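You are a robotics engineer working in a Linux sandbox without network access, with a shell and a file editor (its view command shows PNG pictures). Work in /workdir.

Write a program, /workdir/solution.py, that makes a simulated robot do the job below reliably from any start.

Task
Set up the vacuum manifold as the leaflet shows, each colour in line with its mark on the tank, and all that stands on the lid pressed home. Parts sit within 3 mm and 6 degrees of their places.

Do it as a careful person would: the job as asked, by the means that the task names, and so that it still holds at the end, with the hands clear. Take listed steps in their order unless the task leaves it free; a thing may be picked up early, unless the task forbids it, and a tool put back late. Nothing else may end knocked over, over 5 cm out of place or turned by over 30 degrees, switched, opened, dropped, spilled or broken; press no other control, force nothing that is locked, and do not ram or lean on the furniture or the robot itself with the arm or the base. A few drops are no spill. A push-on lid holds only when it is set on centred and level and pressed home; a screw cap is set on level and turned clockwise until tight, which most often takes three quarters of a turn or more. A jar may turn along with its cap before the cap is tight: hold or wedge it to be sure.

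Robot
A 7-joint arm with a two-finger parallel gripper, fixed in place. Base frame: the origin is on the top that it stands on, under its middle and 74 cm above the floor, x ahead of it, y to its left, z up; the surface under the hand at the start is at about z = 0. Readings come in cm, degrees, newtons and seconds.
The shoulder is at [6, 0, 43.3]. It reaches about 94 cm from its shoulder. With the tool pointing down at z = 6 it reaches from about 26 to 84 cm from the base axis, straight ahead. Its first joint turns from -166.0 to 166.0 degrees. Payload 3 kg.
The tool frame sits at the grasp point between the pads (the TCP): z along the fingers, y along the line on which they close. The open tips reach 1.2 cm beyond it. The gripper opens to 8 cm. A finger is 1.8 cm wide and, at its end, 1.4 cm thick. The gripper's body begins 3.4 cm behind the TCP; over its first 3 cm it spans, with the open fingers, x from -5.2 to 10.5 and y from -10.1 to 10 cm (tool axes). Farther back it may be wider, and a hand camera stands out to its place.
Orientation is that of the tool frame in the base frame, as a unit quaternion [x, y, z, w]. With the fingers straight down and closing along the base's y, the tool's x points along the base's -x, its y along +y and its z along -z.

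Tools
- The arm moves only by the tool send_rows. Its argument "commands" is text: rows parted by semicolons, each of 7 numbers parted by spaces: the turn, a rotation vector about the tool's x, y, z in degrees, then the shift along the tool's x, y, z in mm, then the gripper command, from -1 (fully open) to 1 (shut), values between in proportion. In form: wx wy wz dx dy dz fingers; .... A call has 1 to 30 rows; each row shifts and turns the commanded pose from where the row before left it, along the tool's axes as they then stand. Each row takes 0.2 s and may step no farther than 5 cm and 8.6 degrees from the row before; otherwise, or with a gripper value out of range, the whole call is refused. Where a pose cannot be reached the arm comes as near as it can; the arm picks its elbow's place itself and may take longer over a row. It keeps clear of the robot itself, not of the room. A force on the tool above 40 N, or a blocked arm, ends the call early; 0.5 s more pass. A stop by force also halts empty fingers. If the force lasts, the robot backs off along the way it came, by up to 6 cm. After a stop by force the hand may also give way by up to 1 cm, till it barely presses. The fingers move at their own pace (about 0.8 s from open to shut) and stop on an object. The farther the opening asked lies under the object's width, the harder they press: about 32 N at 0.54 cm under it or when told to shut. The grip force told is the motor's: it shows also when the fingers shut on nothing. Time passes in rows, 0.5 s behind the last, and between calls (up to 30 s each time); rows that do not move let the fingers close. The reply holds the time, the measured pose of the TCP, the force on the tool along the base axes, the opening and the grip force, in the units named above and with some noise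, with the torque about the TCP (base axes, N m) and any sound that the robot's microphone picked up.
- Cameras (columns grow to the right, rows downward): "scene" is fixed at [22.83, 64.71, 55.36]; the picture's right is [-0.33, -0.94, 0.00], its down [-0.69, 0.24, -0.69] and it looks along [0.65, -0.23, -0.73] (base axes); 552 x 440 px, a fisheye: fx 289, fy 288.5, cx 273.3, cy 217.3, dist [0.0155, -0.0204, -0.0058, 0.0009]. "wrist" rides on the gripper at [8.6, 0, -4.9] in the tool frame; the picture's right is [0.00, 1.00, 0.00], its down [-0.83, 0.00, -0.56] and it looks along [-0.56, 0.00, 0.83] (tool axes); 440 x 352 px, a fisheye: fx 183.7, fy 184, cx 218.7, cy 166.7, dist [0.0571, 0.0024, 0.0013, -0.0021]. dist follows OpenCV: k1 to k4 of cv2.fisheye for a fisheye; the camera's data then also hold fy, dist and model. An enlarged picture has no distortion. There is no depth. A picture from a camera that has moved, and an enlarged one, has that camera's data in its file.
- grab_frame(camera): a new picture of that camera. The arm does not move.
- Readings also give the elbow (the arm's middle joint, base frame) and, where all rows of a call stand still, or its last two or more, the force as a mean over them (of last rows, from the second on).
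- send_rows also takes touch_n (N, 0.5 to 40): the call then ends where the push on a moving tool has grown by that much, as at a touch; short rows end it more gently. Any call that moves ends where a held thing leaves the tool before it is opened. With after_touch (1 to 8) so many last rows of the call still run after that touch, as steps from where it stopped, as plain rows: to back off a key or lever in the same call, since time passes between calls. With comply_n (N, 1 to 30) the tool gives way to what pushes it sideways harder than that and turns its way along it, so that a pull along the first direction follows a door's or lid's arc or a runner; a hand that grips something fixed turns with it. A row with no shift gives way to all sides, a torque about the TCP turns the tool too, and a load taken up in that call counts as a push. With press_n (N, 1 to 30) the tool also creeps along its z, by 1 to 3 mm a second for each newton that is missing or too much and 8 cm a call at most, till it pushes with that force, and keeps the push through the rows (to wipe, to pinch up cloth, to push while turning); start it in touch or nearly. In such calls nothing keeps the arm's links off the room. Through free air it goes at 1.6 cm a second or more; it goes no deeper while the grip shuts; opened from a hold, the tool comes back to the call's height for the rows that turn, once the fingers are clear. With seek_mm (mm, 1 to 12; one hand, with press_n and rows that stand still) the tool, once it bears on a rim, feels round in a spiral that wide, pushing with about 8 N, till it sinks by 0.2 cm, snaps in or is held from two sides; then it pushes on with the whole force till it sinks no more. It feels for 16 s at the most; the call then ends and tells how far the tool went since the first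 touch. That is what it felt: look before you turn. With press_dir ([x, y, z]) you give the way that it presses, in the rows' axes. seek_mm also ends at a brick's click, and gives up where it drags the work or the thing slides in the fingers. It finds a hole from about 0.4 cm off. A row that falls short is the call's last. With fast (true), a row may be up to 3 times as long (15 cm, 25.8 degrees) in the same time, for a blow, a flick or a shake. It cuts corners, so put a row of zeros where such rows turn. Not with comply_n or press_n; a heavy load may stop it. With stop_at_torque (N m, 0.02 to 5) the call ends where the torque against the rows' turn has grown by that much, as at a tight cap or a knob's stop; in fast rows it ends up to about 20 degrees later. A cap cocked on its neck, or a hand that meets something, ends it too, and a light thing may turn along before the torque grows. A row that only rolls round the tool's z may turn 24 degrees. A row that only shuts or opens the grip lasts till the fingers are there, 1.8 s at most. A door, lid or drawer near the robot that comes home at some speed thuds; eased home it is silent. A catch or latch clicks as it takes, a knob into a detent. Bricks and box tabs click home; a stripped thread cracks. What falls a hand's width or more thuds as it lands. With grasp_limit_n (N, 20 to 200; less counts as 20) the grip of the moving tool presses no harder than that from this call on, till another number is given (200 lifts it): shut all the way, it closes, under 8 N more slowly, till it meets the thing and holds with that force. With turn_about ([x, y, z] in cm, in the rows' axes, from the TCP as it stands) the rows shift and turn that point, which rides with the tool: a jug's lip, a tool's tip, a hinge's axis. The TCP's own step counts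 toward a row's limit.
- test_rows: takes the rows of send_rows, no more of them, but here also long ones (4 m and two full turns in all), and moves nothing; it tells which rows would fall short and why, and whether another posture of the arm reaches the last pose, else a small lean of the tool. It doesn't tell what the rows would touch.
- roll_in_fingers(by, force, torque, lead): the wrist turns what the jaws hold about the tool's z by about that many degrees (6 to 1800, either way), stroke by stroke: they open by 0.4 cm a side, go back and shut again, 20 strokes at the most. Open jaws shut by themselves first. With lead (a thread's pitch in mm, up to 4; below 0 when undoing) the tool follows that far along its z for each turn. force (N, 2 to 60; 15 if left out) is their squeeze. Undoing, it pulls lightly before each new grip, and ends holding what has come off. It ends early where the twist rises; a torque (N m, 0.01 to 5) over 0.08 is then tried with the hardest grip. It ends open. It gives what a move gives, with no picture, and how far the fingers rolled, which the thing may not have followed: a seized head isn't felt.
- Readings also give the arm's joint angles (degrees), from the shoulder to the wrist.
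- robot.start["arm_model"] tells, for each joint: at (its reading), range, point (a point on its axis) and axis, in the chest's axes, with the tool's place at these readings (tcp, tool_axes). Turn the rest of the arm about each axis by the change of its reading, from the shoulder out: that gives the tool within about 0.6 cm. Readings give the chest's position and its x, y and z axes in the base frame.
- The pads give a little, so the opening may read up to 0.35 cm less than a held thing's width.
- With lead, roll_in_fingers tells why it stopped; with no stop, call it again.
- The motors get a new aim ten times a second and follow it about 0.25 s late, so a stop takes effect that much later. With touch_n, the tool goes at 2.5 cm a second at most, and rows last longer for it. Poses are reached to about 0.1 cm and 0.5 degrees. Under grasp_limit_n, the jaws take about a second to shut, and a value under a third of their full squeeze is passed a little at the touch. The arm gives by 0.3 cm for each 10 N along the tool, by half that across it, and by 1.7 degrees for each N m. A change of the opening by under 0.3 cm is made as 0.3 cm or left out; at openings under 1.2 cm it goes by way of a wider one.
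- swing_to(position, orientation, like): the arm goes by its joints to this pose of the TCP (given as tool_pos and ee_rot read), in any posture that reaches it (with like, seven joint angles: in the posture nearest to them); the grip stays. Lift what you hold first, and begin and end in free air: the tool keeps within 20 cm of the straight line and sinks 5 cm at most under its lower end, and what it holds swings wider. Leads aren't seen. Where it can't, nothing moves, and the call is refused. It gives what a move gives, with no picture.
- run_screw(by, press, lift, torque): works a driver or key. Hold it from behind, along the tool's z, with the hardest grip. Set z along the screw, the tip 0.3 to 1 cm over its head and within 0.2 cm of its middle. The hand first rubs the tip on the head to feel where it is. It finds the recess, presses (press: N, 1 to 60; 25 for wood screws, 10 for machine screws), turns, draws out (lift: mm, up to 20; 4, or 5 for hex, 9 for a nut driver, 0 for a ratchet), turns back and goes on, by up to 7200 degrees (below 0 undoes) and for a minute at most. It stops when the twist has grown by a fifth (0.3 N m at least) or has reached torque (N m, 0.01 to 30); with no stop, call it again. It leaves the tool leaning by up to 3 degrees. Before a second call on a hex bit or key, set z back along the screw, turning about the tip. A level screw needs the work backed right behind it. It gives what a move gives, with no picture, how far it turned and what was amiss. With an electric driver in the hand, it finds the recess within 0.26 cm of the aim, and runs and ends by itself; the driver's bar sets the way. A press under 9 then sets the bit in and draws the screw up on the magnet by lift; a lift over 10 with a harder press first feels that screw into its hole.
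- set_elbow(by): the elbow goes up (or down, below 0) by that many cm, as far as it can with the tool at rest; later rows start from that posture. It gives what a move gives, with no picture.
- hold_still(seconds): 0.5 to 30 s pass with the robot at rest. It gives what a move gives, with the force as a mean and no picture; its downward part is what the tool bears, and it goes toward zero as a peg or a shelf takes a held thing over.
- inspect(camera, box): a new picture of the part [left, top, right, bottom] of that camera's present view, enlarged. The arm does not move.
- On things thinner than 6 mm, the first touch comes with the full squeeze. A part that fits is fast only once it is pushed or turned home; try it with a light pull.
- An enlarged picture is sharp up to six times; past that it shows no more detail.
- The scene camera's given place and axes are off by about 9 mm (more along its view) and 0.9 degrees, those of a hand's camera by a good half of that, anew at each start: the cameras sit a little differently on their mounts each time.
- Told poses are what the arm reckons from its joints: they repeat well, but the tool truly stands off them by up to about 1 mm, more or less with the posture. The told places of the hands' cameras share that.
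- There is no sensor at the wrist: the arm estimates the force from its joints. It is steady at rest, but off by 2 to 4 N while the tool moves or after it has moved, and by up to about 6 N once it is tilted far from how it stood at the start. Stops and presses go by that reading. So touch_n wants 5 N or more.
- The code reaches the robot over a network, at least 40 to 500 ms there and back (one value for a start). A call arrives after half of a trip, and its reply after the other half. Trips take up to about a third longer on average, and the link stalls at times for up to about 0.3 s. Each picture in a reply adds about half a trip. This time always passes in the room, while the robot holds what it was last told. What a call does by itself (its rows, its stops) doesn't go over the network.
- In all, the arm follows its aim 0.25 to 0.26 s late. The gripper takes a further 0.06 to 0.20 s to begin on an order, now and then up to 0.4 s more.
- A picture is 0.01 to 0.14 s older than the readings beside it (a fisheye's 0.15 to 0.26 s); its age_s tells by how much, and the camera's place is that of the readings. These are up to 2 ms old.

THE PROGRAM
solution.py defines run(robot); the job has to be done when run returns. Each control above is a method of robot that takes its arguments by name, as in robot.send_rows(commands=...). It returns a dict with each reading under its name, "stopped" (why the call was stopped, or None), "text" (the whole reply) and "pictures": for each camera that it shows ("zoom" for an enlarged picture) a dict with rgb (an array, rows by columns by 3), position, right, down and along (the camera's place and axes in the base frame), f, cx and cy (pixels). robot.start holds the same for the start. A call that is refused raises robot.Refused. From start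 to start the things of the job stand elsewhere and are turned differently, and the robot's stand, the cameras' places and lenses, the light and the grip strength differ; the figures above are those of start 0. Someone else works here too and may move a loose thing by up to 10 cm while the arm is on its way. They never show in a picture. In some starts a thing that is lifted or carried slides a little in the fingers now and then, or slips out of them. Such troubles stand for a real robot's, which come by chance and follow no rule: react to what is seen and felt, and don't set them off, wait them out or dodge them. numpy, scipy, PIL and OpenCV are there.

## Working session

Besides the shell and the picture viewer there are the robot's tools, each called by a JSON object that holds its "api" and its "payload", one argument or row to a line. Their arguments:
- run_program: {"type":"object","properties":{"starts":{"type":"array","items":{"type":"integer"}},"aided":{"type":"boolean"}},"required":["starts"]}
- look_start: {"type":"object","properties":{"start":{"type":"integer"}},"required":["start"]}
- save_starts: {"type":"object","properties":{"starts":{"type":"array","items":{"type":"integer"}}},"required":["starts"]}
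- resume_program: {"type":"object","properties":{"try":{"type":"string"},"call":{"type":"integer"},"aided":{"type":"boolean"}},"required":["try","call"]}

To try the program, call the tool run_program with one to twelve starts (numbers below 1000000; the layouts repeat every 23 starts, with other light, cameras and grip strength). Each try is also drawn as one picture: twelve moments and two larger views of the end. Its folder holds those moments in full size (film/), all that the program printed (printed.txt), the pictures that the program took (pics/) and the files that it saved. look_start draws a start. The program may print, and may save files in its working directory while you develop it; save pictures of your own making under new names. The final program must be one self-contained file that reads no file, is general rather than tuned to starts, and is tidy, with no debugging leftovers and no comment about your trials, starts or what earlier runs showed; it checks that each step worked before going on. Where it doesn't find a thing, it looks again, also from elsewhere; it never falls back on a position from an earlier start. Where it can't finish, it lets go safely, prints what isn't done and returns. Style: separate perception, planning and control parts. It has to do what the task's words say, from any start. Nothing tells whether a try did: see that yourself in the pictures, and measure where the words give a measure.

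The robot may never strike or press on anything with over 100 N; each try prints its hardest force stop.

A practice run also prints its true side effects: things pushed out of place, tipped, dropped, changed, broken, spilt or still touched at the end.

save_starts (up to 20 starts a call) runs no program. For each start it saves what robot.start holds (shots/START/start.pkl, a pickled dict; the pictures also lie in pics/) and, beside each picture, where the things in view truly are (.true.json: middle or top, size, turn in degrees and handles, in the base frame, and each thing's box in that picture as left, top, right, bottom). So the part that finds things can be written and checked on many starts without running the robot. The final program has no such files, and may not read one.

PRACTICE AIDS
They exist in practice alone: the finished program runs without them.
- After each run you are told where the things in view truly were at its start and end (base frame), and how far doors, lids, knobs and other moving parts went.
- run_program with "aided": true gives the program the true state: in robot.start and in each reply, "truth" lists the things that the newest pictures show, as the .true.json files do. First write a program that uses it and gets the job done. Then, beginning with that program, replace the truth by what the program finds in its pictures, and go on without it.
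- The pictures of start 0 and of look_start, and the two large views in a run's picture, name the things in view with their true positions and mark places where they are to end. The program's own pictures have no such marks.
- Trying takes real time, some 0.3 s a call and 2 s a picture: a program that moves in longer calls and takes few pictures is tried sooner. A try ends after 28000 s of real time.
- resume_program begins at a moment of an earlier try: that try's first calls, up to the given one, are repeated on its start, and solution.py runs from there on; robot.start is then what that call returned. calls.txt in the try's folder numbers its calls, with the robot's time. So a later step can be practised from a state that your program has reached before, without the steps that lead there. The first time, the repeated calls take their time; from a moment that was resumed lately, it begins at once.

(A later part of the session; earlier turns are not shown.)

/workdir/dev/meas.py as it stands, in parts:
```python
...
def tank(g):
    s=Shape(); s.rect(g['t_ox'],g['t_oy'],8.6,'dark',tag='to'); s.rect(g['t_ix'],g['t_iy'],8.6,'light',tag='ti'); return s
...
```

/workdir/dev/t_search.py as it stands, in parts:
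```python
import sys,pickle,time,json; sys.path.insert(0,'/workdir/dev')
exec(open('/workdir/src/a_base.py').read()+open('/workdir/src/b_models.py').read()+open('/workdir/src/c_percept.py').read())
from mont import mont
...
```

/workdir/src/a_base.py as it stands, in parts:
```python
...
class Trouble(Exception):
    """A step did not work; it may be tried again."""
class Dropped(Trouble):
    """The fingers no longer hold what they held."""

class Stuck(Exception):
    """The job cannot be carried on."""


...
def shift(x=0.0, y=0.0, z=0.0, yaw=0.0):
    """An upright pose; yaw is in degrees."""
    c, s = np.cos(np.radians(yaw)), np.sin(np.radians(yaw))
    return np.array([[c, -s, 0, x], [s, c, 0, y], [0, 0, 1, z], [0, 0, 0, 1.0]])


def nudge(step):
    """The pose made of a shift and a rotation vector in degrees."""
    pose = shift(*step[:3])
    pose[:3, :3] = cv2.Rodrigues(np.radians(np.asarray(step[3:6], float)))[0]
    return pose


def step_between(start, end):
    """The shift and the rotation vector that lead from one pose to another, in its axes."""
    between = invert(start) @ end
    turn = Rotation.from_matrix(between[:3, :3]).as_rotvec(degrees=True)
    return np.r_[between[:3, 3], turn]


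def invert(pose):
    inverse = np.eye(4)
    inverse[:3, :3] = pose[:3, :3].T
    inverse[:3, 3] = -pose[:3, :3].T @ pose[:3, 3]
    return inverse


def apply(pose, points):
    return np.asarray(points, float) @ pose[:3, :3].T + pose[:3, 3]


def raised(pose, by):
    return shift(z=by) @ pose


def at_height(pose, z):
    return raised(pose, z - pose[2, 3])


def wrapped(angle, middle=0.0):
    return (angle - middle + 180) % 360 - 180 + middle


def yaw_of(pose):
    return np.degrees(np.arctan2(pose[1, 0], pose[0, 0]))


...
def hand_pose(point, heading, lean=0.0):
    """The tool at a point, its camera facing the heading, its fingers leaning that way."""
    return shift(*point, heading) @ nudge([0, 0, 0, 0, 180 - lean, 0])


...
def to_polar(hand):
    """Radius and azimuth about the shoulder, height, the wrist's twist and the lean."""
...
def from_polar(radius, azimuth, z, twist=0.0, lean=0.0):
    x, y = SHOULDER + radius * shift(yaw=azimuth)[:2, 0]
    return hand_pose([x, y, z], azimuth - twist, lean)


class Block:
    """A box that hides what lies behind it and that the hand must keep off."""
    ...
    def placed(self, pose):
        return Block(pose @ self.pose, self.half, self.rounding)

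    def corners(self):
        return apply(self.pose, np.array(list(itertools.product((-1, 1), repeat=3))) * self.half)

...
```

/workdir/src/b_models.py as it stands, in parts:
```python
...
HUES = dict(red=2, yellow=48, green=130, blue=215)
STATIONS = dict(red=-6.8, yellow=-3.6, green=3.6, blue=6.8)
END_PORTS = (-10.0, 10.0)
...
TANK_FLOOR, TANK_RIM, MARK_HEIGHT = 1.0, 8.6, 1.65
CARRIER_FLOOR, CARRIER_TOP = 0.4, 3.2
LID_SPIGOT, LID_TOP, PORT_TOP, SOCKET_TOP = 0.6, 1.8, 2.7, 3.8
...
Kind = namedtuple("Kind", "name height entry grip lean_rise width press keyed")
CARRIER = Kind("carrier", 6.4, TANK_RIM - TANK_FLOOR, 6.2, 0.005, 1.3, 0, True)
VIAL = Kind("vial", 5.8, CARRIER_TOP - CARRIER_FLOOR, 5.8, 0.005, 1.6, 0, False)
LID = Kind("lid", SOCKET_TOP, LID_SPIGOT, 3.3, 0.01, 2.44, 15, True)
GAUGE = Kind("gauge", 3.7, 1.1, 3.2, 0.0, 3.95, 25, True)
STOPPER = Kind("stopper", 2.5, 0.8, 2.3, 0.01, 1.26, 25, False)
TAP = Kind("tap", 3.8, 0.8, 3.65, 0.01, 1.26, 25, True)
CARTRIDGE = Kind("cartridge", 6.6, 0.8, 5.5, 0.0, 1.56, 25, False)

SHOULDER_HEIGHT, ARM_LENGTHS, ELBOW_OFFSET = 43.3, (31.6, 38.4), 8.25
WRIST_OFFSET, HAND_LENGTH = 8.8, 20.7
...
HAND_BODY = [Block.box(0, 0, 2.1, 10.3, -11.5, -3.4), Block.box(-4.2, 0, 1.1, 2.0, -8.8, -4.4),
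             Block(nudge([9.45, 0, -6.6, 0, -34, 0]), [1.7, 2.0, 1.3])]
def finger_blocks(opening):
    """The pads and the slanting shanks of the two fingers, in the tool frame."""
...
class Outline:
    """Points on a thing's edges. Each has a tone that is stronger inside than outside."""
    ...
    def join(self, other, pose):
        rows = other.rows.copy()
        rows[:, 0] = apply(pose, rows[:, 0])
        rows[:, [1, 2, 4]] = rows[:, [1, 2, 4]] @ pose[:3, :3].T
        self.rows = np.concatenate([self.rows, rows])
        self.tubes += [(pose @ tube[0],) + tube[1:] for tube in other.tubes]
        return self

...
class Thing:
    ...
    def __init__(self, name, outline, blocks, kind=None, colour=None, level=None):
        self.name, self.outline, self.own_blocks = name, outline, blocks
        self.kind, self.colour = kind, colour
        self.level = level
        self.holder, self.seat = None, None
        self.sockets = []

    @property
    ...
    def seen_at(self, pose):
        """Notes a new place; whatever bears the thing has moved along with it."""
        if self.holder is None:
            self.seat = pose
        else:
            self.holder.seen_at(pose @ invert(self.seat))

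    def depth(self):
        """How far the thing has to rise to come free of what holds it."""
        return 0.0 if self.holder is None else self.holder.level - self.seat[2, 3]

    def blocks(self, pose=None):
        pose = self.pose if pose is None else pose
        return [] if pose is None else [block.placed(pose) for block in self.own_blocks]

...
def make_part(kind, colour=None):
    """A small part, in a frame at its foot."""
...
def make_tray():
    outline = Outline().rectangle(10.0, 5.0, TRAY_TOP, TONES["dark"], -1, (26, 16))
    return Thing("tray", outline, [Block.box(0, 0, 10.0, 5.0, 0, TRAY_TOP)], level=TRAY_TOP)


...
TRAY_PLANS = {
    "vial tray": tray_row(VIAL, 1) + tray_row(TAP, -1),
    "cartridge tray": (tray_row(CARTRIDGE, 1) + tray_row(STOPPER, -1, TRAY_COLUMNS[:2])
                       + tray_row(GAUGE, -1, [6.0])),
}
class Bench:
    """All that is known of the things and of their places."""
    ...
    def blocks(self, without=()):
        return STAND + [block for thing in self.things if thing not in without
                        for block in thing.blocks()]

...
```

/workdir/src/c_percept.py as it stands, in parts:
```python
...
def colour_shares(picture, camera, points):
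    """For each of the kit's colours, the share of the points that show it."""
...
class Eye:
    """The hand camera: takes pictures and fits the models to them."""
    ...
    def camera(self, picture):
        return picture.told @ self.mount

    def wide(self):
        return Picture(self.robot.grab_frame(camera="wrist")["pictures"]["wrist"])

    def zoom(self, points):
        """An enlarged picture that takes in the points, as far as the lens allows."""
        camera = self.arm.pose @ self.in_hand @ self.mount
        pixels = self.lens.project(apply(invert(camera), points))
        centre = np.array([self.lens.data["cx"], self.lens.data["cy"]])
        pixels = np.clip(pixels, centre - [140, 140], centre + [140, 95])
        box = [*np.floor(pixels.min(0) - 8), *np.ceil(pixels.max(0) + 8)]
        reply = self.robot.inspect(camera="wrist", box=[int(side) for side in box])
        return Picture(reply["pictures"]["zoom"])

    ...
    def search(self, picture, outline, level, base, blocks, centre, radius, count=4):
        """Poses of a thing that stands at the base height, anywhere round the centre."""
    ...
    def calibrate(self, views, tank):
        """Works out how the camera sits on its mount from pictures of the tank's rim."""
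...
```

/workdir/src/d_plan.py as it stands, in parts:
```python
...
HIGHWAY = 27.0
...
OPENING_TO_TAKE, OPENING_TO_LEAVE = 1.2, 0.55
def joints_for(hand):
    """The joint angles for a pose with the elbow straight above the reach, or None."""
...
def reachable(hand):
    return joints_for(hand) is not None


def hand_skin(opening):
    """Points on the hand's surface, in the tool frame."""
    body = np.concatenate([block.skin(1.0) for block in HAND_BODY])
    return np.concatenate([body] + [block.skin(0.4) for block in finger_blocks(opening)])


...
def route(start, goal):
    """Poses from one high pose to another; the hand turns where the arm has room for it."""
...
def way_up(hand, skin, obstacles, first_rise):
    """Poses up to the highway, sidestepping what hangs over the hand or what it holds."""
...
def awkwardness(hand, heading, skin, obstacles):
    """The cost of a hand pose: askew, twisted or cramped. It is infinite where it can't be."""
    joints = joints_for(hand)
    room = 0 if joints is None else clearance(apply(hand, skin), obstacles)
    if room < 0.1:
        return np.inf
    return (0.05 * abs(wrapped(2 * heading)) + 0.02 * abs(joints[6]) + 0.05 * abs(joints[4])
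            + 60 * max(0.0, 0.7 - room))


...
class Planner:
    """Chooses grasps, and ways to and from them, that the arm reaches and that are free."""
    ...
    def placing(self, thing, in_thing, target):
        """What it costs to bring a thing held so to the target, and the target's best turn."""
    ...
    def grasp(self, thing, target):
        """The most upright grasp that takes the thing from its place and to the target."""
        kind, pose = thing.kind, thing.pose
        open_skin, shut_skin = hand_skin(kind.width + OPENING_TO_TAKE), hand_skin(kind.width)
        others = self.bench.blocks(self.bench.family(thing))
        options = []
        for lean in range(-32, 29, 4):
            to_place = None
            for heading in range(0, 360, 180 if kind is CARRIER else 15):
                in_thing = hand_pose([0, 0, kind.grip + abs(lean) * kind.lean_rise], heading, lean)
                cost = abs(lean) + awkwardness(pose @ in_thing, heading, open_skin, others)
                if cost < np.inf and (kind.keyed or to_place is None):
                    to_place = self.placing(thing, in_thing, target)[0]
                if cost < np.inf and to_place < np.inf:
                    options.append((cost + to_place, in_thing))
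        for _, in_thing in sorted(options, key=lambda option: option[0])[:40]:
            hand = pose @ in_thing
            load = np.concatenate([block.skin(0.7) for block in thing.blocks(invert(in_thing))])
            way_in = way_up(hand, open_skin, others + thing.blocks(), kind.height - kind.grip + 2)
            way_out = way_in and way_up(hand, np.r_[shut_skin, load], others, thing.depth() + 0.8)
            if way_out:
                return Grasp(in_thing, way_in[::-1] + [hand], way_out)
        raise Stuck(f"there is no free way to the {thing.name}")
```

```bash
cd /workdir; cat > src/e_control.py <<'E'
# ======================================================================================
# Control
# ======================================================================================

class Arm:
    """Moves the tool and the fingers, and keeps their latest readings."""

    def __init__(self, robot):
        self.robot = robot
        self.fingers = -1.0
        self.gripped = None
        self._note(robot.start)
        self.aim = self.pose

    def _note(self, reply):
        self.pose = shift(*reply["tool_pos"])
        self.pose[:3, :3] = Rotation.from_quat(reply["ee_rot"]).as_matrix()
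        self.opening, self.joints = reply["opening"], reply["joint angles"]
        self.force = np.array(reply["wrist_force"])

    def _send(self, steps, **options):
        """Runs steps of the tool; tells why they were stopped, if they were."""
        stopped = None
        for first in range(0, len(steps), 30):
            rows = [[*step[3:], *(10 * step[:3]), self.fingers] for step in steps[first:first + 30]]
            reply = self.robot.send_rows(
                commands=";".join(" ".join(f"{x:.4f}" for x in row) for row in rows), **options)
            self._note(reply)
            stopped = reply["stopped"]
            if stopped:
                break
        if stopped or not steps[-1].any():
            self.aim = self.pose
        self._check_grip()
        return stopped

    def _check_grip(self):
        if self.gripped and self.opening < self.gripped - 0.45:
            self.gripped = None
            raise Dropped("it slipped out of the fingers")

    def follow(self, poses, stride=4.0, touch=None, rest=0):
        """Goes through the poses, then rests for some rows. False if it touched on the way."""
        steps, last = [], self.aim
        for pose in poses:
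            whole = step_between(last, pose)
            count = int(np.ceil(max(np.linalg.norm(whole[:3]) / stride,
                                    np.linalg.norm(whole[3:]) / 8.3, 1e-3)))
            chain = [last @ nudge(whole * k / count) for k in range(count + 1)]
            steps += [step_between(*pair) for pair in zip(chain, chain[1:])]
            last = pose
        self.aim = last
        stopped = self._send(steps + [np.zeros(6)] * rest, **({"touch_n": touch} if touch else {}))
        if stopped and not touch:
            raise Trouble(f"the arm was stopped: {stopped}")
        if not stopped and np.linalg.norm((last - self.pose)[:3, 3]) > 0.7:
            self.aim = self.pose
            raise Trouble("the arm fell short of its aim")
        return not stopped

    def settle_at(self, pose):
        """Comes to rest at a pose nearby, as exactly as the arm can."""
        for _ in range(3):
            self.follow([pose], stride=1.0, rest=2)
            if np.linalg.norm((pose - self.pose)[:3, 3]) < 0.04:
                break

    def travel(self, way, goal):
        """Goes up the way and from there, high over the bench, to the goal."""
        self.follow(way + route(way[-1] if way else self.aim, goal), rest=2)
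        natural = joints_for(goal)
        if abs(self.joints[2]) > 25 and natural is not None:
            self._note(self.robot.swing_to(
                position=goal[:3, 3].tolist(), like=natural.tolist(),
                orientation=Rotation.from_matrix(goal[:3, :3]).as_quat().tolist()))
            self._send([np.zeros(6)] * 2)

    def open_to(self, opening):
        self.gripped = None
        self.fingers = float(np.clip(1 - opening / 4, -1, 1))
        self._send([np.zeros(6)])

    def grip(self, width):
        """Shuts the fingers; True if they hold something of that width."""
        self.open_to(0)
        if -0.4 < self.opening - width < 0.25:
            self.gripped = self.opening
        return self.gripped is not None

    def press(self, force, rows=8, **options):
        """Pushes straight down with a force, then eases off without rising."""
        self._send([np.zeros(6)] * rows, press_n=force, press_dir=(-self.aim[2, :3]).tolist(),
                   **options)


E
cat > src/f_job.py <<'E'
# ======================================================================================
# The job
# ======================================================================================

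class Lookout:
    """Finds the things on the bench, and keeps what is known of their places up to date."""

    def __init__(self, arm, eye, bench):
        self.arm, self.eye, self.bench = arm, eye, bench

    def hiding(self):
        """All that may hide something from the camera."""
        hand = HAND_BODY[:1] + finger_blocks(self.arm.opening)
        return self.bench.blocks() + [block.placed(self.arm.pose) for block in hand]

    def go_to(self, goal):
        """Brings the hand up from wherever it is, and to a high pose."""
        way = []
        if self.arm.aim[2, 3] < HIGHWAY - 1:
            held = [thing for thing in self.bench.things if thing.holder is self.arm]
            way = way_up(self.arm.aim, hand_skin(self.arm.opening), self.bench.blocks(held), 1.0)
        self.arm.travel(way or [], goal)

    def overviews(self, near):
        """Wide pictures from high up: first from over a place, then from elsewhere."""
        radius, azimuth = to_polar(near)[:2]
        for reach, turn in ((np.clip(radius, 44, 68), 0), (52, 0), (52, 25), (52, -25), (52, 60),
                            (52, -60), (52, 110), (52, -110)):
            if abs(azimuth + turn) < 120:
                self.go_to(from_polar(reach, azimuth + turn, 40, 0, -20))
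                yield self.eye.wide()

    def candidates(self, picture, thing, base=0.0, centre=None, radius=50):
        """Likely places of a flat thing in a wide picture, each checked in an enlarged one."""
        centre = self.eye.camera(picture)[:2, 3] if centre is None else centre
        family = self.bench.family(thing.root())
        others = [other for other in self.bench.things
                  if other.holder is None and other.pose is not None and other not in family]
        hiding = self.hiding(family)
        for pose, fit in self.eye.search(picture, thing.outline, thing.level, base, hiding,
                                         centre, radius, 6):
            if fit.support < 0.3 or any(np.linalg.norm((pose - other.pose)[:2, 3]) < 7
                                        for other in others):
                continue
            closer = self.eye.zoom(thing.corners(pose))
            pose, fit = self.eye.fit(closer, thing.outline, pose, hiding + thing.blocks(pose),
                                     [2, 2, 0.3, 0.02, 0.02, 5], 0.6)
            if fit.support > 0.55:
                yield pose, closer

    def survey(self):
        bench = self.bench
        self.arm.follow([at_height(self.arm.aim, 40)])
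        self.find_first(bench.tank, from_polar(52, to_polar(self.arm.aim)[1], 0))
        self.calibrate()
        self.find_first(bench.lid, bench.tank.pose)
        ...
E
echo
```

```text
(no output)
```

```bash
cd /workdir; python3 - <<'E'
s=open('src/a_base.py').read()
s=s.replace('''class Stuck(Exception):''','''class Lost(Trouble):
    """A thing is not where it was last seen."""

    def __init__(self, thing):
        super().__init__(f"the {thing.name} is not where it was")
        self.thing = thing


class Stuck(Exception):''')
open('src/a_base.py','w').write(s)
s=open('src/b_models.py').read()
s=s.replace('''    def depth(self):''','''    def root(self):
        """What stands on the bench and bears the thing."""
        return self if self.holder is None else self.holder.root()

    def depth(self):''')
s=s.replace('VIAL = Kind("vial", 5.8, CARRIER_TOP - CARRIER_FLOOR, 5.8, 0.005,','VIAL = Kind("vial", 5.8, CARRIER_TOP - CARRIER_FLOOR, 5.8, 0.02,')
s=s.replace("        self.sockets = []\n","")
open('src/b_models.py','w').write(s)
s=open('src/c_percept.py').read()
s=s.replace("centre - [140, 140], centre + [140, 95])","centre - [180, 140], centre + [180, 105])")
s=s.rstrip()+"\n\n\n"
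open('src/c_percept.py','w').write(s)
s=open('src/d_plan.py').read()
s=s.replace("range(-32, 29, 4)","range(-40, 29, 4)")
s=s.replace('''    return (0.05 * abs(wrapped(2 * heading)) + 0.02 * abs(joints[6]) + 0.05 * abs(joints[4])
            + 60 * max(0.0, 0.7 - room))''','''    folded = max(0.0, joints[3] - 162) + max(0.0, -10 - joints[5])
    return (0.05 * abs(wrapped(2 * heading)) + 0.02 * abs(joints[6]) + 0.05 * abs(joints[4])
            + folded + 60 * max(0.0, 0.7 - room))''')
open('src/d_plan.py','w').write(s)
E
cat > src/f_job.py <<'E'
# ======================================================================================
# Looking round: where to put the camera, and what its pictures say of the bench
# ======================================================================================

class Lookout:
    """Finds the things on the bench and keeps their places up to date."""

    def __init__(self, arm, eye, bench):
        self.arm, self.eye, self.bench = arm, eye, bench

    def hiding(self, without=()):
        """All that may hide something from the camera."""
        hand = HAND_BODY[:1] + finger_blocks(self.arm.opening)
        return self.bench.blocks(without) + [block.placed(self.arm.pose) for block in hand]

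    def go_to(self, goal):
        """Brings the hand up from wherever it is, and to a high pose."""
        arm, way = self.arm, None
        if arm.aim[2, 3] < HIGHWAY - 1:
            held = [thing for thing in self.bench.things if thing.holder is arm]
            way = way_up(arm.aim, hand_skin(arm.opening), self.bench.blocks(held), 1.0)
        arm.travel(way or [], goal)

    def overviews(self, near):
        """Wide pictures from high up: first from over a place, then from elsewhere."""
        radius, azimuth = to_polar(near)[:2]
        for reach, turn in ((np.clip(radius, 46, 66), 0), (52, 25), (52, -25), (52, 60),
                            (52, -60), (52, 110), (52, -110)):
            if abs(azimuth + turn) < 120:
                self.go_to(from_polar(reach, azimuth + turn, 40, 0, -20))
                yield self.eye.wide()

    def candidates(self, thing, near, base=0.0):
        """Places where a flat thing seems to stand, each with an enlarged picture of it."""
        family = self.bench.family(thing.root())
        taken = [other.pose for other in self.bench.things
                 if other.holder is None and other.pose is not None and other not in family]
        for picture in self.overviews(near):
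            hiding = self.hiding(family)
            for pose, fit in self.eye.search(picture, thing.outline, thing.level, base, hiding,
                                             self.arm.pose[:2, 3], 48, 6):
                if fit.support < 0.3 or any(np.linalg.norm((pose - other)[:2, 3]) < 7
                                            for other in taken):
                    continue
                closer = self.eye.zoom(thing.corners(pose))
                pose, fit = self.eye.fit(closer, thing.outline, pose, hiding + thing.blocks(pose),
                                         [2, 2, 0.3, 0.02, 0.02, 5], 0.6)
                if fit.support > 0.55:
                    yield pose, closer
        raise Stuck(f"the {thing.name} is nowhere to be seen")

    def survey(self):
        bench = self.bench
        self.arm.follow([at_height(self.arm.aim, 40)])
        for pose, _ in self.candidates(bench.tank, self.arm.aim):
            bench.tank.put(at_height(pose, 0))
            if self.study_tank():
                break
        for thing in (bench.lid, bench.carrier):
            thing.put(at_height(next(self.candidates(thing, bench.tank.pose))[0], 0))
        plans = dict(TRAY_PLANS)
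        while plans:
            tray = make_tray()
            for pose, closer in self.candidates(tray, bench.tank.pose):
                if self.read_tray(tray, at_height(pose, 0), closer, plans):
                    break

    def study_tank(self):
        """Calibrates the camera on the tank's rim and reads which way round its marks run."""
        tank, views = self.bench.tank, []
        for turn, back in ((0, 0), (-70, 5), (70, 5)):
            heading = to_polar(tank.pose)[1] + wrapped(2 * (yaw_of(tank.pose)
                                                            - to_polar(tank.pose)[1])) / 2 + turn
            hand = hand_pose([*tank.pose[:2, 3], HIGHWAY], heading) @ shift(x=back)
            if reachable(hand):
                self.go_to(hand)
                views.append((self.eye.zoom(tank.corners()), self.hiding([tank])))
        if not self.eye.calibrate(views, tank):
            return False
        patch = np.array([[x, -4.0, MARK_HEIGHT + z] for x in (-0.6, 0, 0.6) for z in (-0.2, 0.2)])
        for pose in (tank.pose, tank.pose @ shift(yaw=180)):
            for picture, _ in views:
                camera = self.eye.camera(picture)
                if (invert(pose) @ camera)[1, 3] < -8 and all(
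                        colour_shares(picture, camera, apply(pose @ shift(x), patch))[colour] > 0.4
                        for colour, x in STATIONS.items()):
                    tank.put(pose)
                    return True
        return False

    def read_tray(self, tray, pose, picture, plans):
        """Tells by the colours in its sockets which tray this is, and notes its parts."""
        camera, readings = self.eye.camera(picture), []
        for name, turned in itertools.product(plans, (pose, pose @ shift(yaw=180))):
            colours, score = {}, []
            for kind in dict.fromkeys(kind for kind, _ in plans[name] if kind in COLOURED_BANDS):
                slots = [k for k, slot in enumerate(plans[name]) if slot[0] is kind]
                band = np.outer(np.linspace(*COLOURED_BANDS[kind], 8), [0, 0, 1])
                shares = [colour_shares(picture, camera, apply(turned @ plans[name][k][1], band))
                          for k in slots]
                order = max(itertools.permutations(HUES), key=lambda order: sum(
                    share[colour] for share, colour in zip(shares, order)))
                colours.update(zip(slots, order))
                score += [share[colour] for share, colour in zip(shares, order)]
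            parts = [make_part(kind, colours.get(k)) for k, (kind, _) in enumerate(plans[name])]
            outline, blocks = Outline().join(tray.outline, np.eye(4)), tray.blocks(turned)
            for part, (_, seat) in zip(parts, plans[name]):
                part.holder, part.seat = tray, seat
                outline.join(part.outline, seat)
                blocks += part.blocks(turned @ seat)
            turned, fit = self.eye.fit(picture, outline, turned, self.hiding() + blocks,
                                       [0.3, 0.3, 0.05, 0.01, 0.01, 1], 0.2)
            readings.append((fit.support * np.mean(score), min(score), name, turned, parts))
        merit, weakest, name, pose, parts = max(readings, key=lambda reading: reading[0])
        if merit < 0.3 or weakest < 0.1:
            return False
        del plans[name]
        tray.name = name
        tray.put(at_height(pose, 0))
        self.bench.things += [tray, *parts]
        return True

    def find_again(self, thing):
        """Searches for something that has been moved, along with all that it bears."""
        bench, root = self.bench, thing.root()
        mark = bench.lid if bench.lid.holder is root else root
        before = mark.pose
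        pose, _ = next(self.candidates(mark, before, before[2, 3]))
        if mark.kind is None and abs(wrapped(yaw_of(pose) - yaw_of(before))) > 90:
            pose = pose @ shift(yaw=180)
        mark.seen_at(at_height(pose, before[2, 3]))

    def picture_of(self, point, radius, *more):
        cube = Block(shift(*point), [radius, radius, 1.0]).corners()
        return self.eye.zoom(np.concatenate([cube, *more]))

    def locate(self, thing, picture, reach):
        """Notes where a thing stands now; tells how far from where it was thought to be."""
        root = thing.root()
        root.put(at_height(root.pose, 0))
        pose, fit = self.eye.fit(picture, self.bench.outline(thing), thing.pose, self.hiding(),
                                 [1, 1, 0.08, 0.01, 0.01, 3], reach)
        if fit.support < 0.45 or fit.count < 30:
            raise Lost(thing)
        moved = np.abs(thing.corners(pose) - thing.corners()).max()
        thing.seen_at(pose)
        return moved

    def locate_held(self, thing, picture):
        """Notes how a thing sits between the fingers now."""
        pose, fit = self.eye.fit(picture, thing.outline, thing.pose, self.hiding(),
                                 [0.1, 0.05, 0.3, 0.5, 3, 2], 0.35, self.arm.pose)
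        if fit.support > 0.4:
            thing.put(pose, self.arm)
        return fit.support > 0.4

    def offset(self, thing, seat, picture):
        """How far a thing is seen to stand off a seat on its holder, or None if it isn't seen."""
        target = thing.holder.pose @ seat
        pose, fit = self.eye.fit(picture, thing.outline, target, self.hiding(),
                                 [0.1, 0.1, 0.3, 1, 1, 2], 0.4)
        return step_between(target, pose) if fit.support > 0.4 else None


# ======================================================================================
# The job
# ======================================================================================

Step = namedtuple("Step", "thing holder seat")


def leaflet_steps(bench):
    """What goes where, in the leaflet's order."""
    tank, carrier, lid = bench.tank, bench.carrier, bench.lid
    steps = [Step(carrier, tank, shift(z=TANK_FLOOR))]
    steps += [Step(*bench.parts(VIAL, colour), carrier, shift(x, 0, CARRIER_FLOOR))
              for colour, x in STATIONS.items()]
    steps.append(Step(lid, tank, shift(z=TANK_RIM - LID.entry)))
    steps.append(Step(*bench.parts(GAUGE), lid, shift(z=SOCKET_TOP - GAUGE.entry)))
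    steps += [Step(stopper, lid, shift(x, 0, PORT_TOP - STOPPER.entry))
              for stopper, x in zip(bench.parts(STOPPER), END_PORTS)]
    steps += [Step(*bench.parts(TAP, colour), lid, shift(x, 0, PORT_TOP - TAP.entry))
              for colour, x in STATIONS.items()]
    steps += [Step(*bench.parts(CARTRIDGE, colour), *bench.parts(TAP, colour),
                   shift(z=TAP.height - CARTRIDGE.entry)) for colour in STATIONS]
    return steps


class Job:
    def __init__(self, robot):
        self.arm, self.bench = Arm(robot), Bench()
        self.lookout = Lookout(self.arm, Eye(robot, self.arm), self.bench)
        self.planner = Planner(self.bench)

    def take(self, thing, target):
        arm, lookout, kind = self.arm, self.lookout, thing.kind
        grasp, planned = self.planner.grasp(thing, target), thing.pose
        arm.open_to(kind.width + OPENING_TO_TAKE)
        lookout.go_to(grasp.way_in[0])
        high = sum(pose[2, 3] > grasp.way_in[-1][2, 3] + 6 for pose in grasp.way_in)
        arm.follow(grasp.way_in[:high], rest=2)
        picture = lookout.picture_of(planned[:3, 3] + [0, 0, 2], 6)
        if lookout.locate(thing.root(), picture, 0.6) > 1.0:
            raise Trouble(f"the {thing.name} has been moved")
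        moved = thing.pose @ invert(planned)
        if not arm.follow([moved @ pose for pose in grasp.way_in[high - 1:]], 0.5, touch=8, rest=1):
            raise Trouble(f"the hand touched something on its way to the {thing.name}")
        arm.settle_at(thing.pose @ grasp.hand)
        if not arm.grip(kind.width):
            arm.open_to(kind.width + OPENING_TO_TAKE)
            raise Trouble(f"the fingers did not get hold of the {thing.name}")
        thing.put(thing.pose, arm)
        arm.follow([moved @ grasp.way_out[0]], stride=0.7)
        arm.follow([moved @ pose for pose in grasp.way_out[1:]])

    def put(self, thing, holder, seat):
        arm, lookout, kind = self.arm, self.lookout, thing.kind
        target = self.planner.placing(thing, invert(thing.seat), holder.pose @ seat)[1]
        if target is None:
            raise Stuck(f"the {thing.name} cannot be brought to its place")
        seat = invert(holder.pose) @ target
        landmark = self.bench.lid if holder.kind is TAP else holder

        def hand(rise):
            return raised(holder.pose @ seat, rise) @ invert(thing.seat)

        def look(reach):
            mouth = raised(holder.pose @ seat, kind.entry)[:3, 3]
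            picture = lookout.picture_of(mouth, 6, thing.corners())
            lookout.locate_held(thing, picture)
            lookout.locate(landmark, picture, reach)

        if holder is self.bench.tank:
            aside = shift(*(holder.pose[:3, 1] * -16))
            lookout.go_to(aside @ at_height(hand(0), HIGHWAY))
            arm.follow([aside @ at_height(hand(0), 21)], rest=2)
            lookout.locate(holder, lookout.eye.zoom(holder.corners()), 0.8)
            arm.follow([at_height(hand(0), 21), hand(kind.entry + 2)], rest=2)
            lookout.locate_held(thing, lookout.eye.zoom(thing.corners()))
        else:
            lookout.go_to(at_height(hand(0), HIGHWAY))
            look(0.8)
            arm.follow([at_height(hand(0), HIGHWAY), hand(kind.entry + 1.2)], rest=2)
            look(0.25)
        arm.settle_at(hand(kind.entry + 0.4))
        arm.follow([hand(-0.4)], stride=0.2, touch=7, rest=2)
        NOTE("inserted", thing, hand(0))
        if kind.press:
            for force in (10, 20, 30):
                arm.press(force)
                NOTE("pressed %d" % force, thing, hand(0))
            arm.press(2)
            NOTE("eased", thing, hand(0))
        thing.holder, thing.seat = holder, seat
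        arm.open_to(arm.opening + OPENING_TO_LEAVE + 0.1)
        arm.follow([raised(arm.aim, 3)], stride=1.0)
        arm.follow([raised(arm.aim, 5)], rest=2)
        picture = lookout.picture_of(thing.pose[:3, 3] + [0, 0, 2], 6, thing.corners())
        lookout.locate(landmark, picture, 0.25)
        NOTE("offset", lookout.offset(thing, seat, picture))

    def carry_out(self, thing, holder, seat):
        for _ in range(3):
            try:
                if thing.holder is not self.arm:
                    self.take(thing, holder.pose @ seat)
                return self.put(thing, holder, seat)
            except Lost as lost:
                print(lost)
                self.lookout.find_again(lost.thing)
            except Dropped:
                raise
            except Trouble as trouble:
                print(trouble)
        raise Stuck(f"the {thing.name} could not be put in its place")

    def run(self):
        self.lookout.survey()
        for step in leaflet_steps(self.bench):
            self.carry_out(*step)
        self.lookout.go_to(at_height(self.arm.aim, 34))


def run(robot):
    try:
        Job(robot).run()
    except (Stuck, Trouble) as problem:
        print("Not done:", problem)
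E
python3 - <<'E'
s=open('/workdir/src/b_models.py').read()
s=s.replace("SHOULDER_HEIGHT, ARM","COLOURED_BANDS = {VIAL: (4.0, 5.4), TAP: (2.4, 3.7), CARTRIDGE: (3.2, 6.2)}\n\nSHOULDER_HEIGHT, ARM",1).replace("False)\n\nCOLOURED","False)\nCOLOURED")
open('/workdir/src/b_models.py','w').write(s)
E
cat > dev/hooks.py <<'E'


# ---------------------------------------------------------------- DEV HOOKS
import pickle, time, traceback
np.set_printoptions(precision=2, suppress=True, linewidth=220)
DEV = dict(log=[], n=0, truth=None, job=None, t0=time.process_time())


def _say(*a):
    print("[%d %.0f]" % (DEV["n"], DEV.get("t", 0)), *a)


def NOTE(what, *a):
    arm = DEV["job"].arm
    if len(a) == 2:
        d = arm.pose[:3, 3] - a[1][:3, 3]
        _say("  ", what, "d", d, "F", arm.force, "op", arm.opening)
    else:
        _say("  ", what, *a)


class Spy:
    def __init__(s, robot):
        s.r = robot; s.start = robot.start; s.Refused = robot.Refused

    def __getattr__(s, name):
        f = getattr(s.r, name)

        def call(**kw):
            r = f(**kw); DEV["n"] += 1; DEV["t"] = r.get("time_s", 0)
            if r.get("truth"): DEV["truth"] = r["truth"]
            extra = [l for l in r["text"].split("\n") if l and l.split(":")[0] not in (
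                "time_s", "tool_pos", "ee_rot", "wrist_force", "torque", "opening", "finger_force", "joint angles", "elbow",
                "chest position", "chest axes")]
            if name in ("send_rows", "swing_to"):
                extra = [l[:170] for l in extra if not (l.startswith("ran") or "mean" in l)]
                if extra or name == "swing_to" or abs(r["joint angles"][2]) > 15: _say("      ~", name, extra, r["tool_pos"], r["joint angles"] if abs(r["joint angles"][2]) > 15 else "")
            return r
        return call


_fit = Eye.fit


def fit(self, picture, outline, pose, blocks, spread, reach, pivot=None):
    new, f = _fit(self, picture, outline, pose, blocks, spread, reach, pivot)
    if "dist" not in picture.data:
        import sys
        who = sys._getframe(1); th = who.f_locals.get("thing"); tag = "%s %s" % (who.f_code.co_name, th.name if th else "")
        _say("   fit", tag, "sup %.2f n %d" % (f.support, f.count), f.values)
        DEV["log"].append(dict(tag="%d %s" % (DEV["n"], tag), pic=picture.data, mount=self.mount, outline=outline.rows, tubes=outline.tubes, pose0=pose, pose=new,
                               blocks=[(b.pose, b.half, b.rounding) for b in blocks], spread=spread, reach=reach, pivot=pivot, hand=self.arm.pose,
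                               sup=f.support, truth=DEV["truth"], name=th.name if th else ""))
    return new, f


Eye.fit = fit
_cal = Eye.calibrate


def calibrate(self, views, tank):
    ok = _cal(self, views, tank)
    _say("calibrate", ok, step_between(np.eye(4), self.mount), tank.pose[:3, 3], yaw_of(tank.pose))
    for p, b in views:
        _fit2 = self.fit(p, tank.outline, tank.pose, b, [1, 1, .08, .01, .01, 3], .3)
    return ok


Eye.calibrate = calibrate
_grasp = Planner.grasp


def grasp(self, thing, *a, **k):
    g = _grasp(self, thing, *a, **k)
    _say("GRASP", thing.name, to_polar(thing.pose @ g.hand), "ways", len(g.way_in), len(g.way_out))
    return g


Planner.grasp = grasp
_init = Job.__init__


def init(self, robot):
    _init(self, robot); DEV["job"] = self


Job.__init__ = init
_run = run


def run(robot):
    try:
        _run(Spy(robot))
    except Exception:
        print(traceback.format_exc())
    for t in DEV["job"].bench.things:
        if t.holder is None and t.pose is not None: _say("END", t.name, t.pose[:3, 3], "%.1f" % yaw_of(t.pose))
    for l in DEV["log"]:
        l["pic"] = dict(l["pic"]); 
    pickle.dump(DEV["log"], open("log.pkl", "wb"))
    _say("cpu %.0f" % (time.process_time() - DEV["t0"]))
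E
cat > dev/build.sh <<'E'
#!/bin/bash
cd /workdir; cat src/a_base.py src/b_models.py src/c_percept.py src/d_plan.py src/e_control.py src/f_job.py > solution.py
if [ "$1" != final ]; then cat dev/hooks.py >> solution.py; [ -n "$1" ] && cat "$1" >> solution.py; fi
python3 -m pyflakes solution.py 2>/dev/null; python3 -c "import ast;ast.parse(open('solution.py').read())"; wc -l solution.py
E
chmod +x dev/build.sh; dev/build.sh
```

```text
1332 solution.py
```

{"api": "run_program", "payload": {
  "starts": [1],
  "aided": true
}}

```text
start 1: the program ran to its end; ended at 244 s after 144 calls; force stops 0; side effects: none; picture: runs/008_start1/film.png
truly, at the start (base frame, cm): manifold tank middle [35.3, -40.5, 4.3], turned 132.0 degrees; vial carrier middle [57.8, -62.8, 3.2], turned 132.0 degrees; manifold lid middle [8.7, -24.1, 1.9], turned 139.0 degrees; red vial middle [54.3, -40.8, 3.3], turned 120.0 degrees; yellow vial middle [59.2, -49.5, 3.3], turned 120.0 degrees; green vial middle [51.8, -36.5, 3.3], turned 120.0 degrees; blue vial middle [56.8, -45.2, 3.3], turned 120.0 degrees; red tap middle [61.8, -42.3, 2.9], turned 120.0 degrees; red cartridge middle [32.7, -17.5, 4.3], turned 124.0 degrees; yellow tap middle [56.9, -33.6, 2.9], turned 120.0 degrees; yellow cartridge middle [38.3, -25.8, 4.3], turned 124.0 degrees; green tap middle [64.3, -46.7, 2.9], turned 120.0 degrees; green cartridge middle [35.5, -21.6, 4.3], turned 124.0 degrees; blue tap middle [59.3, -38.0, 2.9], turned 120.0 degrees; blue cartridge middle [41.1, -29.9, 4.3], turned 124.0 degrees; black stopper middle [45.7, -26.8, 2.3], turned 124.0 degrees
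truly, at the end (base frame, cm): manifold tank middle [35.3, -40.5, 4.3], turned 132.0 degrees; vial carrier middle [36.1, -41.5, 4.4], turned 133.0 degrees; manifold lid middle [8.7, -24.1, 1.9], turned 139.0 degrees; red vial middle [40.6, -44.7, 5.9], turned 55.0 degrees; yellow vial middle [38.5, -42.4, 5.9], turned 55.0 degrees; green vial middle [33.0, -36.6, 5.1], turned 18.0 degrees; blue vial middle [56.8, -45.2, 3.3], turned 120.0 degrees; red tap middle [61.8, -42.3, 2.9], turned 120.0 degrees; red cartridge middle [32.7, -17.5, 4.3], turned 124.0 degrees; yellow tap middle [56.9, -33.6, 2.9], turned 120.0 degrees; yellow cartridge middle [38.3, -25.8, 4.3], turned 124.0 degrees; green tap middle [64.3, -46.7, 2.9], turned 120.0 degrees; green cartridge middle [35.5, -21.6, 4.3], turned 124.0 degrees; blue tap middle [59.3, -38.0, 2.9], turned 120.0 degrees; blue cartridge middle [41.1, -29.9, 4.3], turned 124.0 degrees; black stopper middle [45.7, -26.8, 2.3], turned 124.0 degrees
as far along as the tool got"] [33.69, -39.0, 10.21] 
[123 209]    inserted d [ 0.02 -0.07  2.83] F [ 3.5 -0.1  0.7] op 1.44
[124 210]       ~ send_rows ["joints allow a turn about the tool's z of: [130.0, -300.0]"] [33.68, -38.99, 10.2] 
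[125 212]       ~ send_rows ["joints allow a turn about the tool's z of: [130.0, -300.0]"] [33.68, -38.98, 13.18] 
[126 213]       ~ send_rows ["joints allow a turn about the tool's z of: [120.0, -290.0]"] [33.66, -38.94, 18.15] 
[127 0]    fit locate carrier sup 0.36 n 110 [ 0.03 -0.03  0.18 -0.   -0.   -0.16]
the carrier is not where it was
[128 217]       ~ send_rows ["joints allow a turn about the tool's z of: [120.0, -210.0]"] [36.15, -41.45, 40.07] 
[130 0]    fit candidates tank sup 0.90 n 136 [-0.09 -0.1   0.09 -0.    0.    0.09]
[130 0] GRASP green vial [ 47.47 -54.48   7.2   38.04   0.  ] ways 11 10
[131 220]       ~ send_rows ["joints allow a turn about the tool's z of: [120.0, -210.0]"] [36.14, -41.46, 40.05] 
[132 223]       ~ send_rows ["joints allow a turn about the tool's z of: [80.0, -240.0]"] [33.59, -38.58, 26.99] 
[133 226]       ~ send_rows ["joints allow a turn about the tool's z of: [120.0, -290.0]"] [33.57, -38.71, 15.19] 
[134 0]    fit locate tank sup 0.31 n 116 [-0.23  0.08  0.09  0.    0.   -0.32]
the tank is not where it was
[135 230]       ~ send_rows ["joints allow a turn about the tool's z of: [120.0, -210.0]"] [35.97, -41.36, 40.01] 
[137 0]    fit candidates tank sup 0.90 n 136 [-0.09 -0.09  0.1   0.    0.    0.12]
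[137 0] GRASP green vial [ 47.5  -54.53   7.2   38.01   0.  ] ways 11 10
[138 233]       ~ send_rows ["joints allow a turn about the tool's z of: [120.0, -210.0]"] [35.97, -41.36, 40.0] 
[139 235]       ~ send_rows ["joints allow a turn about the tool's z of: [80.0, -240.0]"] [33.57, -38.68, 27.01] 
[140 238]       ~ send_rows ["joints allow a turn about the tool's z of: [120.0, -290.0]"] [33.59, -38.74, 15.19] 
[141 0]    fit locate tank sup 0.29 n 106 [-0.24  0.03  0.06  0.   -0.   -0.22]
the tank is not where it was
[142 242]       ~ send_rows ["joints allow a turn about the tool's z of: [120.0, -210.0]"] [35.97, -41.36, 39.97] 
[144 0]    fit candidates tank sup 0.90 n 136 [-0.11 -0.09  0.11 -0.    0.    0.06]
Not done: the green vial could not be put in its place
[144 0] END tank [ 35.99 -41.29   0.  ] 132.5
[144 0] END lid [  8.7  -24.12   0.  ] 139.3
[144 0] END cartridge tray [ 39.19 -22.06   0.  ] 124.4
[144 0] END vial tray [ 57.94 -41.6    0.14] 119.7
[144 0] cpu 16
```

```bash
cd /workdir; grep -v "joints allow a turn about the tool's z of: \[[-0-9., ]*\]\"\]" runs/008*/printed.txt | cut -c1-220 | head -90
```

```text
[4 0]    fit candidates tank sup 0.89 n 136 [-0.    0.04  0.52 -0.    0.   -0.03]
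[10 0] calibrate True [ 0.15 -0.51  1.06 -0.27 -0.08  0.3 ] [ 35.98 -41.31   0.  ] 132.50863341183657
[10 0]    fit calibrate  sup 0.90 n 130 [-0.    0.    0.01  0.   -0.    0.01]
[10 0]    fit calibrate  sup 0.91 n 136 [ 0.01 -0.02  0.02  0.    0.    0.01]
[10 0]    fit calibrate  sup 0.88 n 129 [ 0.01  0.02  0.03  0.    0.   -0.02]
[13 0]    fit candidates lid sup 0.78 n 147 [-0.1  -0.07 -0.05 -0.   -0.    0.01]
[16 0]    fit candidates carrier sup 0.90 n 194 [-0.12 -0.12  0.05 -0.   -0.    0.12]
[19 0]    fit candidates tray sup 0.83 n 53 [0.14 0.09 0.17 0.   0.   0.01]
[19 0]    fit read_tray  sup 0.19 n 130 [-0.04 -0.04 -0.    0.   -0.    0.33]
[19 0]    fit read_tray  sup 0.33 n 154 [ 0.01  0.    0.03 -0.   -0.    0.18]
[19 0]    fit read_tray  sup 0.15 n 101 [-0.02  0.03 -0.01  0.    0.    0.07]
[19 0]    fit read_tray  sup 0.91 n 462 [ 0.02 -0.02  0.09 -0.    0.    0.07]
[20 0]    fit candidates tray sup 0.83 n 40 [ 0.18  0.25  0.01  0.   -0.    0.03]
[20 0]    fit read_tray  sup 0.30 n 152 [-0.22  0.01 -0.01  0.    0.    0.11]
[20 0]    fit read_tray  sup 0.88 n 428 [ 0.03  0.04  0.06 -0.    0.   -0.03]
[20 0]    fit read_tray  sup 0.23 n 131 [ 0.08  0.06 -0.03  0.    0.    0.35]
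[20 0]    fit read_tray  sup 0.38 n 213 [-0.03 -0.04 -0.01  0.   -0.    0.01]
[22 33]       ~ swing_to [] [51.48, -25.25, 40.01] 
[25 0]    fit candidates tray sup 0.85 n 54 [ 0.06  0.13  0.1   0.    0.   -0.04]
[25 0]    fit read_tray  sup 0.24 n 126 [-0.02  0.03 -0.04 -0.   -0.   -0.19]
[25 0]    fit read_tray  sup 0.23 n 90 [ 0.   -0.    0.01  0.   -0.   -0.01]
[25 0]    fit read_tray  sup 0.22 n 118 [ 0.01  0.03 -0.04 -0.    0.    0.05]
[25 0]    fit read_tray  sup 0.60 n 293 [ 0.01 -0.01 -0.    0.   -0.    0.01]
[26 0]    fit candidates tray sup 0.71 n 66 [-0.04 -0.16  0.06 -0.   -0.    0.05]
[26 0]    fit read_tray  sup 0.88 n 442 [-0.01 -0.    0.04 -0.    0.   -0.07]
[26 0]    fit read_tray  sup 0.25 n 129 [ 0.06  0.   -0.    0.    0.   -0.02]
[26 0]    fit read_tray  sup 0.37 n 263 [-0.08  0.    0.01  0.   -0.    0.08]
[26 0]    fit read_tray  sup 0.23 n 163 [ 0.03  0.    0.01  0.    0.   -0.01]
[29 0]    fit candidates tray sup 0.69 n 52 [-0.14 -0.06  0.12 -0.   -0.   -0.03]
[29 0]    fit read_tray  sup 0.25 n 181 [-0.02  0.25 -0.02  0.   -0.    0.08]
[29 0]    fit read_tray  sup 0.12 n 139 [-0.02  0.11 -0.04 -0.    0.   -0.43]
[29 0]    fit read_tray  sup 0.90 n 467 [ 0.01 -0.    0.09 -0.    0.    0.04]
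[29 0]    fit read_tray  sup 0.11 n 84 [-0.01 -0.07 -0.01  0.   -0.    0.57]
[32 0]    fit candidates tray sup 0.78 n 39 [-0.19 -0.23  0.01 -0.    0.   -0.01]
[32 0]    fit read_tray  sup 0.89 n 428 [ 0.04  0.04  0.07 -0.    0.   -0.04]
[32 0]    fit read_tray  sup 0.25 n 128 [ 0.07  0.06 -0.02 -0.    0.    1.4 ]
[35 0]    fit candidates tray sup 0.71 n 66 [-0.06 -0.17  0.09 -0.   -0.    0.02]
[35 0]    fit read_tray  sup 0.88 n 443 [-0.01 -0.    0.07 -0.    0.   -0.06]
[35 0]    fit read_tray  sup 0.33 n 185 [-0.1  -0.01 -0.    0.   -0.   -0.47]
[37 54]       ~ swing_to [] [15.89, -51.07, 39.98] 
[40 0]    fit candidates tray sup 0.65 n 33 [-0.19 -0.16  0.01 -0.    0.    0.07]
[40 0]    fit read_tray  sup 0.78 n 404 [ 0.06  0.06  0.09 -0.    0.   -0.06]
[40 0]    fit read_tray  sup 0.29 n 152 [-0.15 -0.1   0.04  0.   -0.   -0.02]
[40 0] GRASP carrier [ 81.39 -50.39   6.26  -2.47  12.  ] ways 12 11
[44 0]    fit locate carrier sup 0.90 n 176 [ 0.06  0.08  0.07 -0.   -0.   -0.07]
[53 0]    fit locate tank sup 0.82 n 123 [ 0.01 -0.01  0.03  0.    0.    0.05]
[55 0]    fit locate_held carrier sup 0.79 n 110 [ 0.01 -0.01  0.    0.23  0.23 -0.06]
[60 99]       ~ send_rows ["joints allow a turn about the tool's z of: [190.0, -260.0]", "stopped in row 12: the force on the tool changed by as much as was asked; the commanded pose now lies on the row's line, as far al
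[60 99]    inserted d [ 0.07 -0.08  0.27] F [ 2.4  1.1 -1. ] op 1.37
[64 0]    fit locate tank sup 0.64 n 220 [-0.19 -0.01  0.1   0.    0.    0.12]
[64 0]    fit offset carrier sup 0.89 n 185 [ 0.07  0.    0.18  0.03 -0.09  0.04]
[64 0]    offset [ 0.07  0.    0.18  0.03 -0.09  0.04]
[64 0] GRASP red vial [ 63.33 -40.04   6.2   20.25   0.  ] ways 12 11
[68 0]    fit locate vial tray sup 0.83 n 376 [ 0.05  0.16  0.11 -0.    0.   -0.03]
[75 0]    fit locate_held red vial sup 0.52 n 33 [ 0.03 -0.01 -0.    0.1   4.84 -0.05]
[75 0]    fit locate carrier sup 0.91 n 188 [ 0.03  0.03  0.16  0.   -0.    0.06]
[77 0]    fit locate_held red vial sup 0.58 n 34 [-0.01 -0.02 -0.03  0.04  1.32 -0.08]
[77 0]    fit locate carrier sup 0.67 n 48 [ 0.    0.06  0.18  0.    0.   -0.13]
[81 136]       ~ send_rows ["joints allow a turn about the tool's z of: [100.0, -310.0]", "stopped in row 4: the force on the tool changed by as much as was asked; the commanded pose now lies on the row's line, as far al
[81 136]    inserted d [-0.   -0.04  2.8 ] F [0.7 1.3 1.3] op 1.44
[85 0]    fit locate carrier sup 0.52 n 85 [ 0.01 -0.04  0.19 -0.    0.    0.14]
[85 0]    fit offset red vial sup 0.00 n 0 [-0.03 -0.03  0.15  0.3  -0.31  0.  ]
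[85 0]    offset None
[85 0] GRASP yellow vial [ 72.7  -42.87   6.31  17.45   0.  ] ways 12 11
[89 0]    fit locate vial tray sup 0.78 n 221 [ 0.01  0.02  0.08 -0.    0.   -0.03]
[96 0]    fit locate_held yellow vial sup 0.44 n 31 [ 0.02 -0.03 -0.09  0.03  5.   -0.02]
[96 0]    fit locate carrier sup 0.71 n 151 [-0.03  0.    0.14  0.    0.    0.08]
[98 0]    fit locate_held yellow vial sup 0.48 n 29 [-0.   -0.02  0.03  0.04  0.65 -0.07]
[98 0]    fit locate carrier sup 0.62 n 103 [ 0.02 -0.03  0.25 -0.    0.   -0.14]
[102 173]       ~ send_rows ["joints allow a turn about the tool's z of: [120.0, -300.0]", "stopped in row 5: the force on the tool changed by as much as was asked; the commanded pose now lies on the row's line, as far a
[102 173]    inserted d [-0.01  0.08  2.71] F [ 1.4 -0.5  1.1] op 1.44
[106 0]    fit locate carrier sup 0.54 n 121 [-0.03 -0.    0.23 -0.    0.    0.14]
[106 0]    fit offset yellow vial sup 0.00 n 0 [-0.02 -0.04  0.16  0.43 -0.29  0.  ]
[106 0]    offset None
[106 0] GRASP green vial [ 58.55 -38.48   6.28  21.88   0.  ] ways 12 11
[110 0]    fit locate vial tray sup 0.77 n 268 [-0.01  0.    0.14 -0.    0.    0.06]
[119 0]    fit locate_held green vial sup 0.54 n 34 [ 0.04 -0.05  0.03 -0.08  4.92  0.01]
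[119 0]    fit locate carrier sup 0.63 n 168 [-0.02 -0.    0.14  0.    0.    0.05]
[121 0]    fit locate_held green vial sup 0.52 n 33 [ 0.    0.01  0.    0.05  1.03 -0.06]
[121 0]    fit locate carrier sup 0.50 n 101 [-0.02  0.05  0.16  0.   -0.   -0.08]
[123 209]       ~ send_rows ["joints allow a turn about the tool's z of: [130.0, -300.0]", "stopped in row 5: the force on the tool changed by as much as was asked; the commanded pose now lies on the row's line, as far a
[123 209]    inserted d [ 0.02 -0.07  2.83] F [ 3.5 -0.1  0.7] op 1.44
[127 0]    fit locate carrier sup 0.36 n 110 [ 0.03 -0.03  0.18 -0.   -0.   -0.16]
the carrier is not where it was
[130 0]    fit candidates tank sup 0.90 n 136 [-0.09 -0.1   0.09 -0.    0.    0.09]
[130 0] GRASP green vial [ 47.47 -54.48   7.2   38.04   0.  ] ways 11 10
[134 0]    fit locate tank sup 0.31 n 116 [-0.23  0.08  0.09  0.    0.   -0.32]
the tank is not where it was
[137 0]    fit candidates tank sup 0.90 n 136 [-0.09 -0.09  0.1   0.    0.    0.12]
[137 0] GRASP green vial [ 47.5  -54.53   7.2   38.01   0.  ] ways 11 10
```

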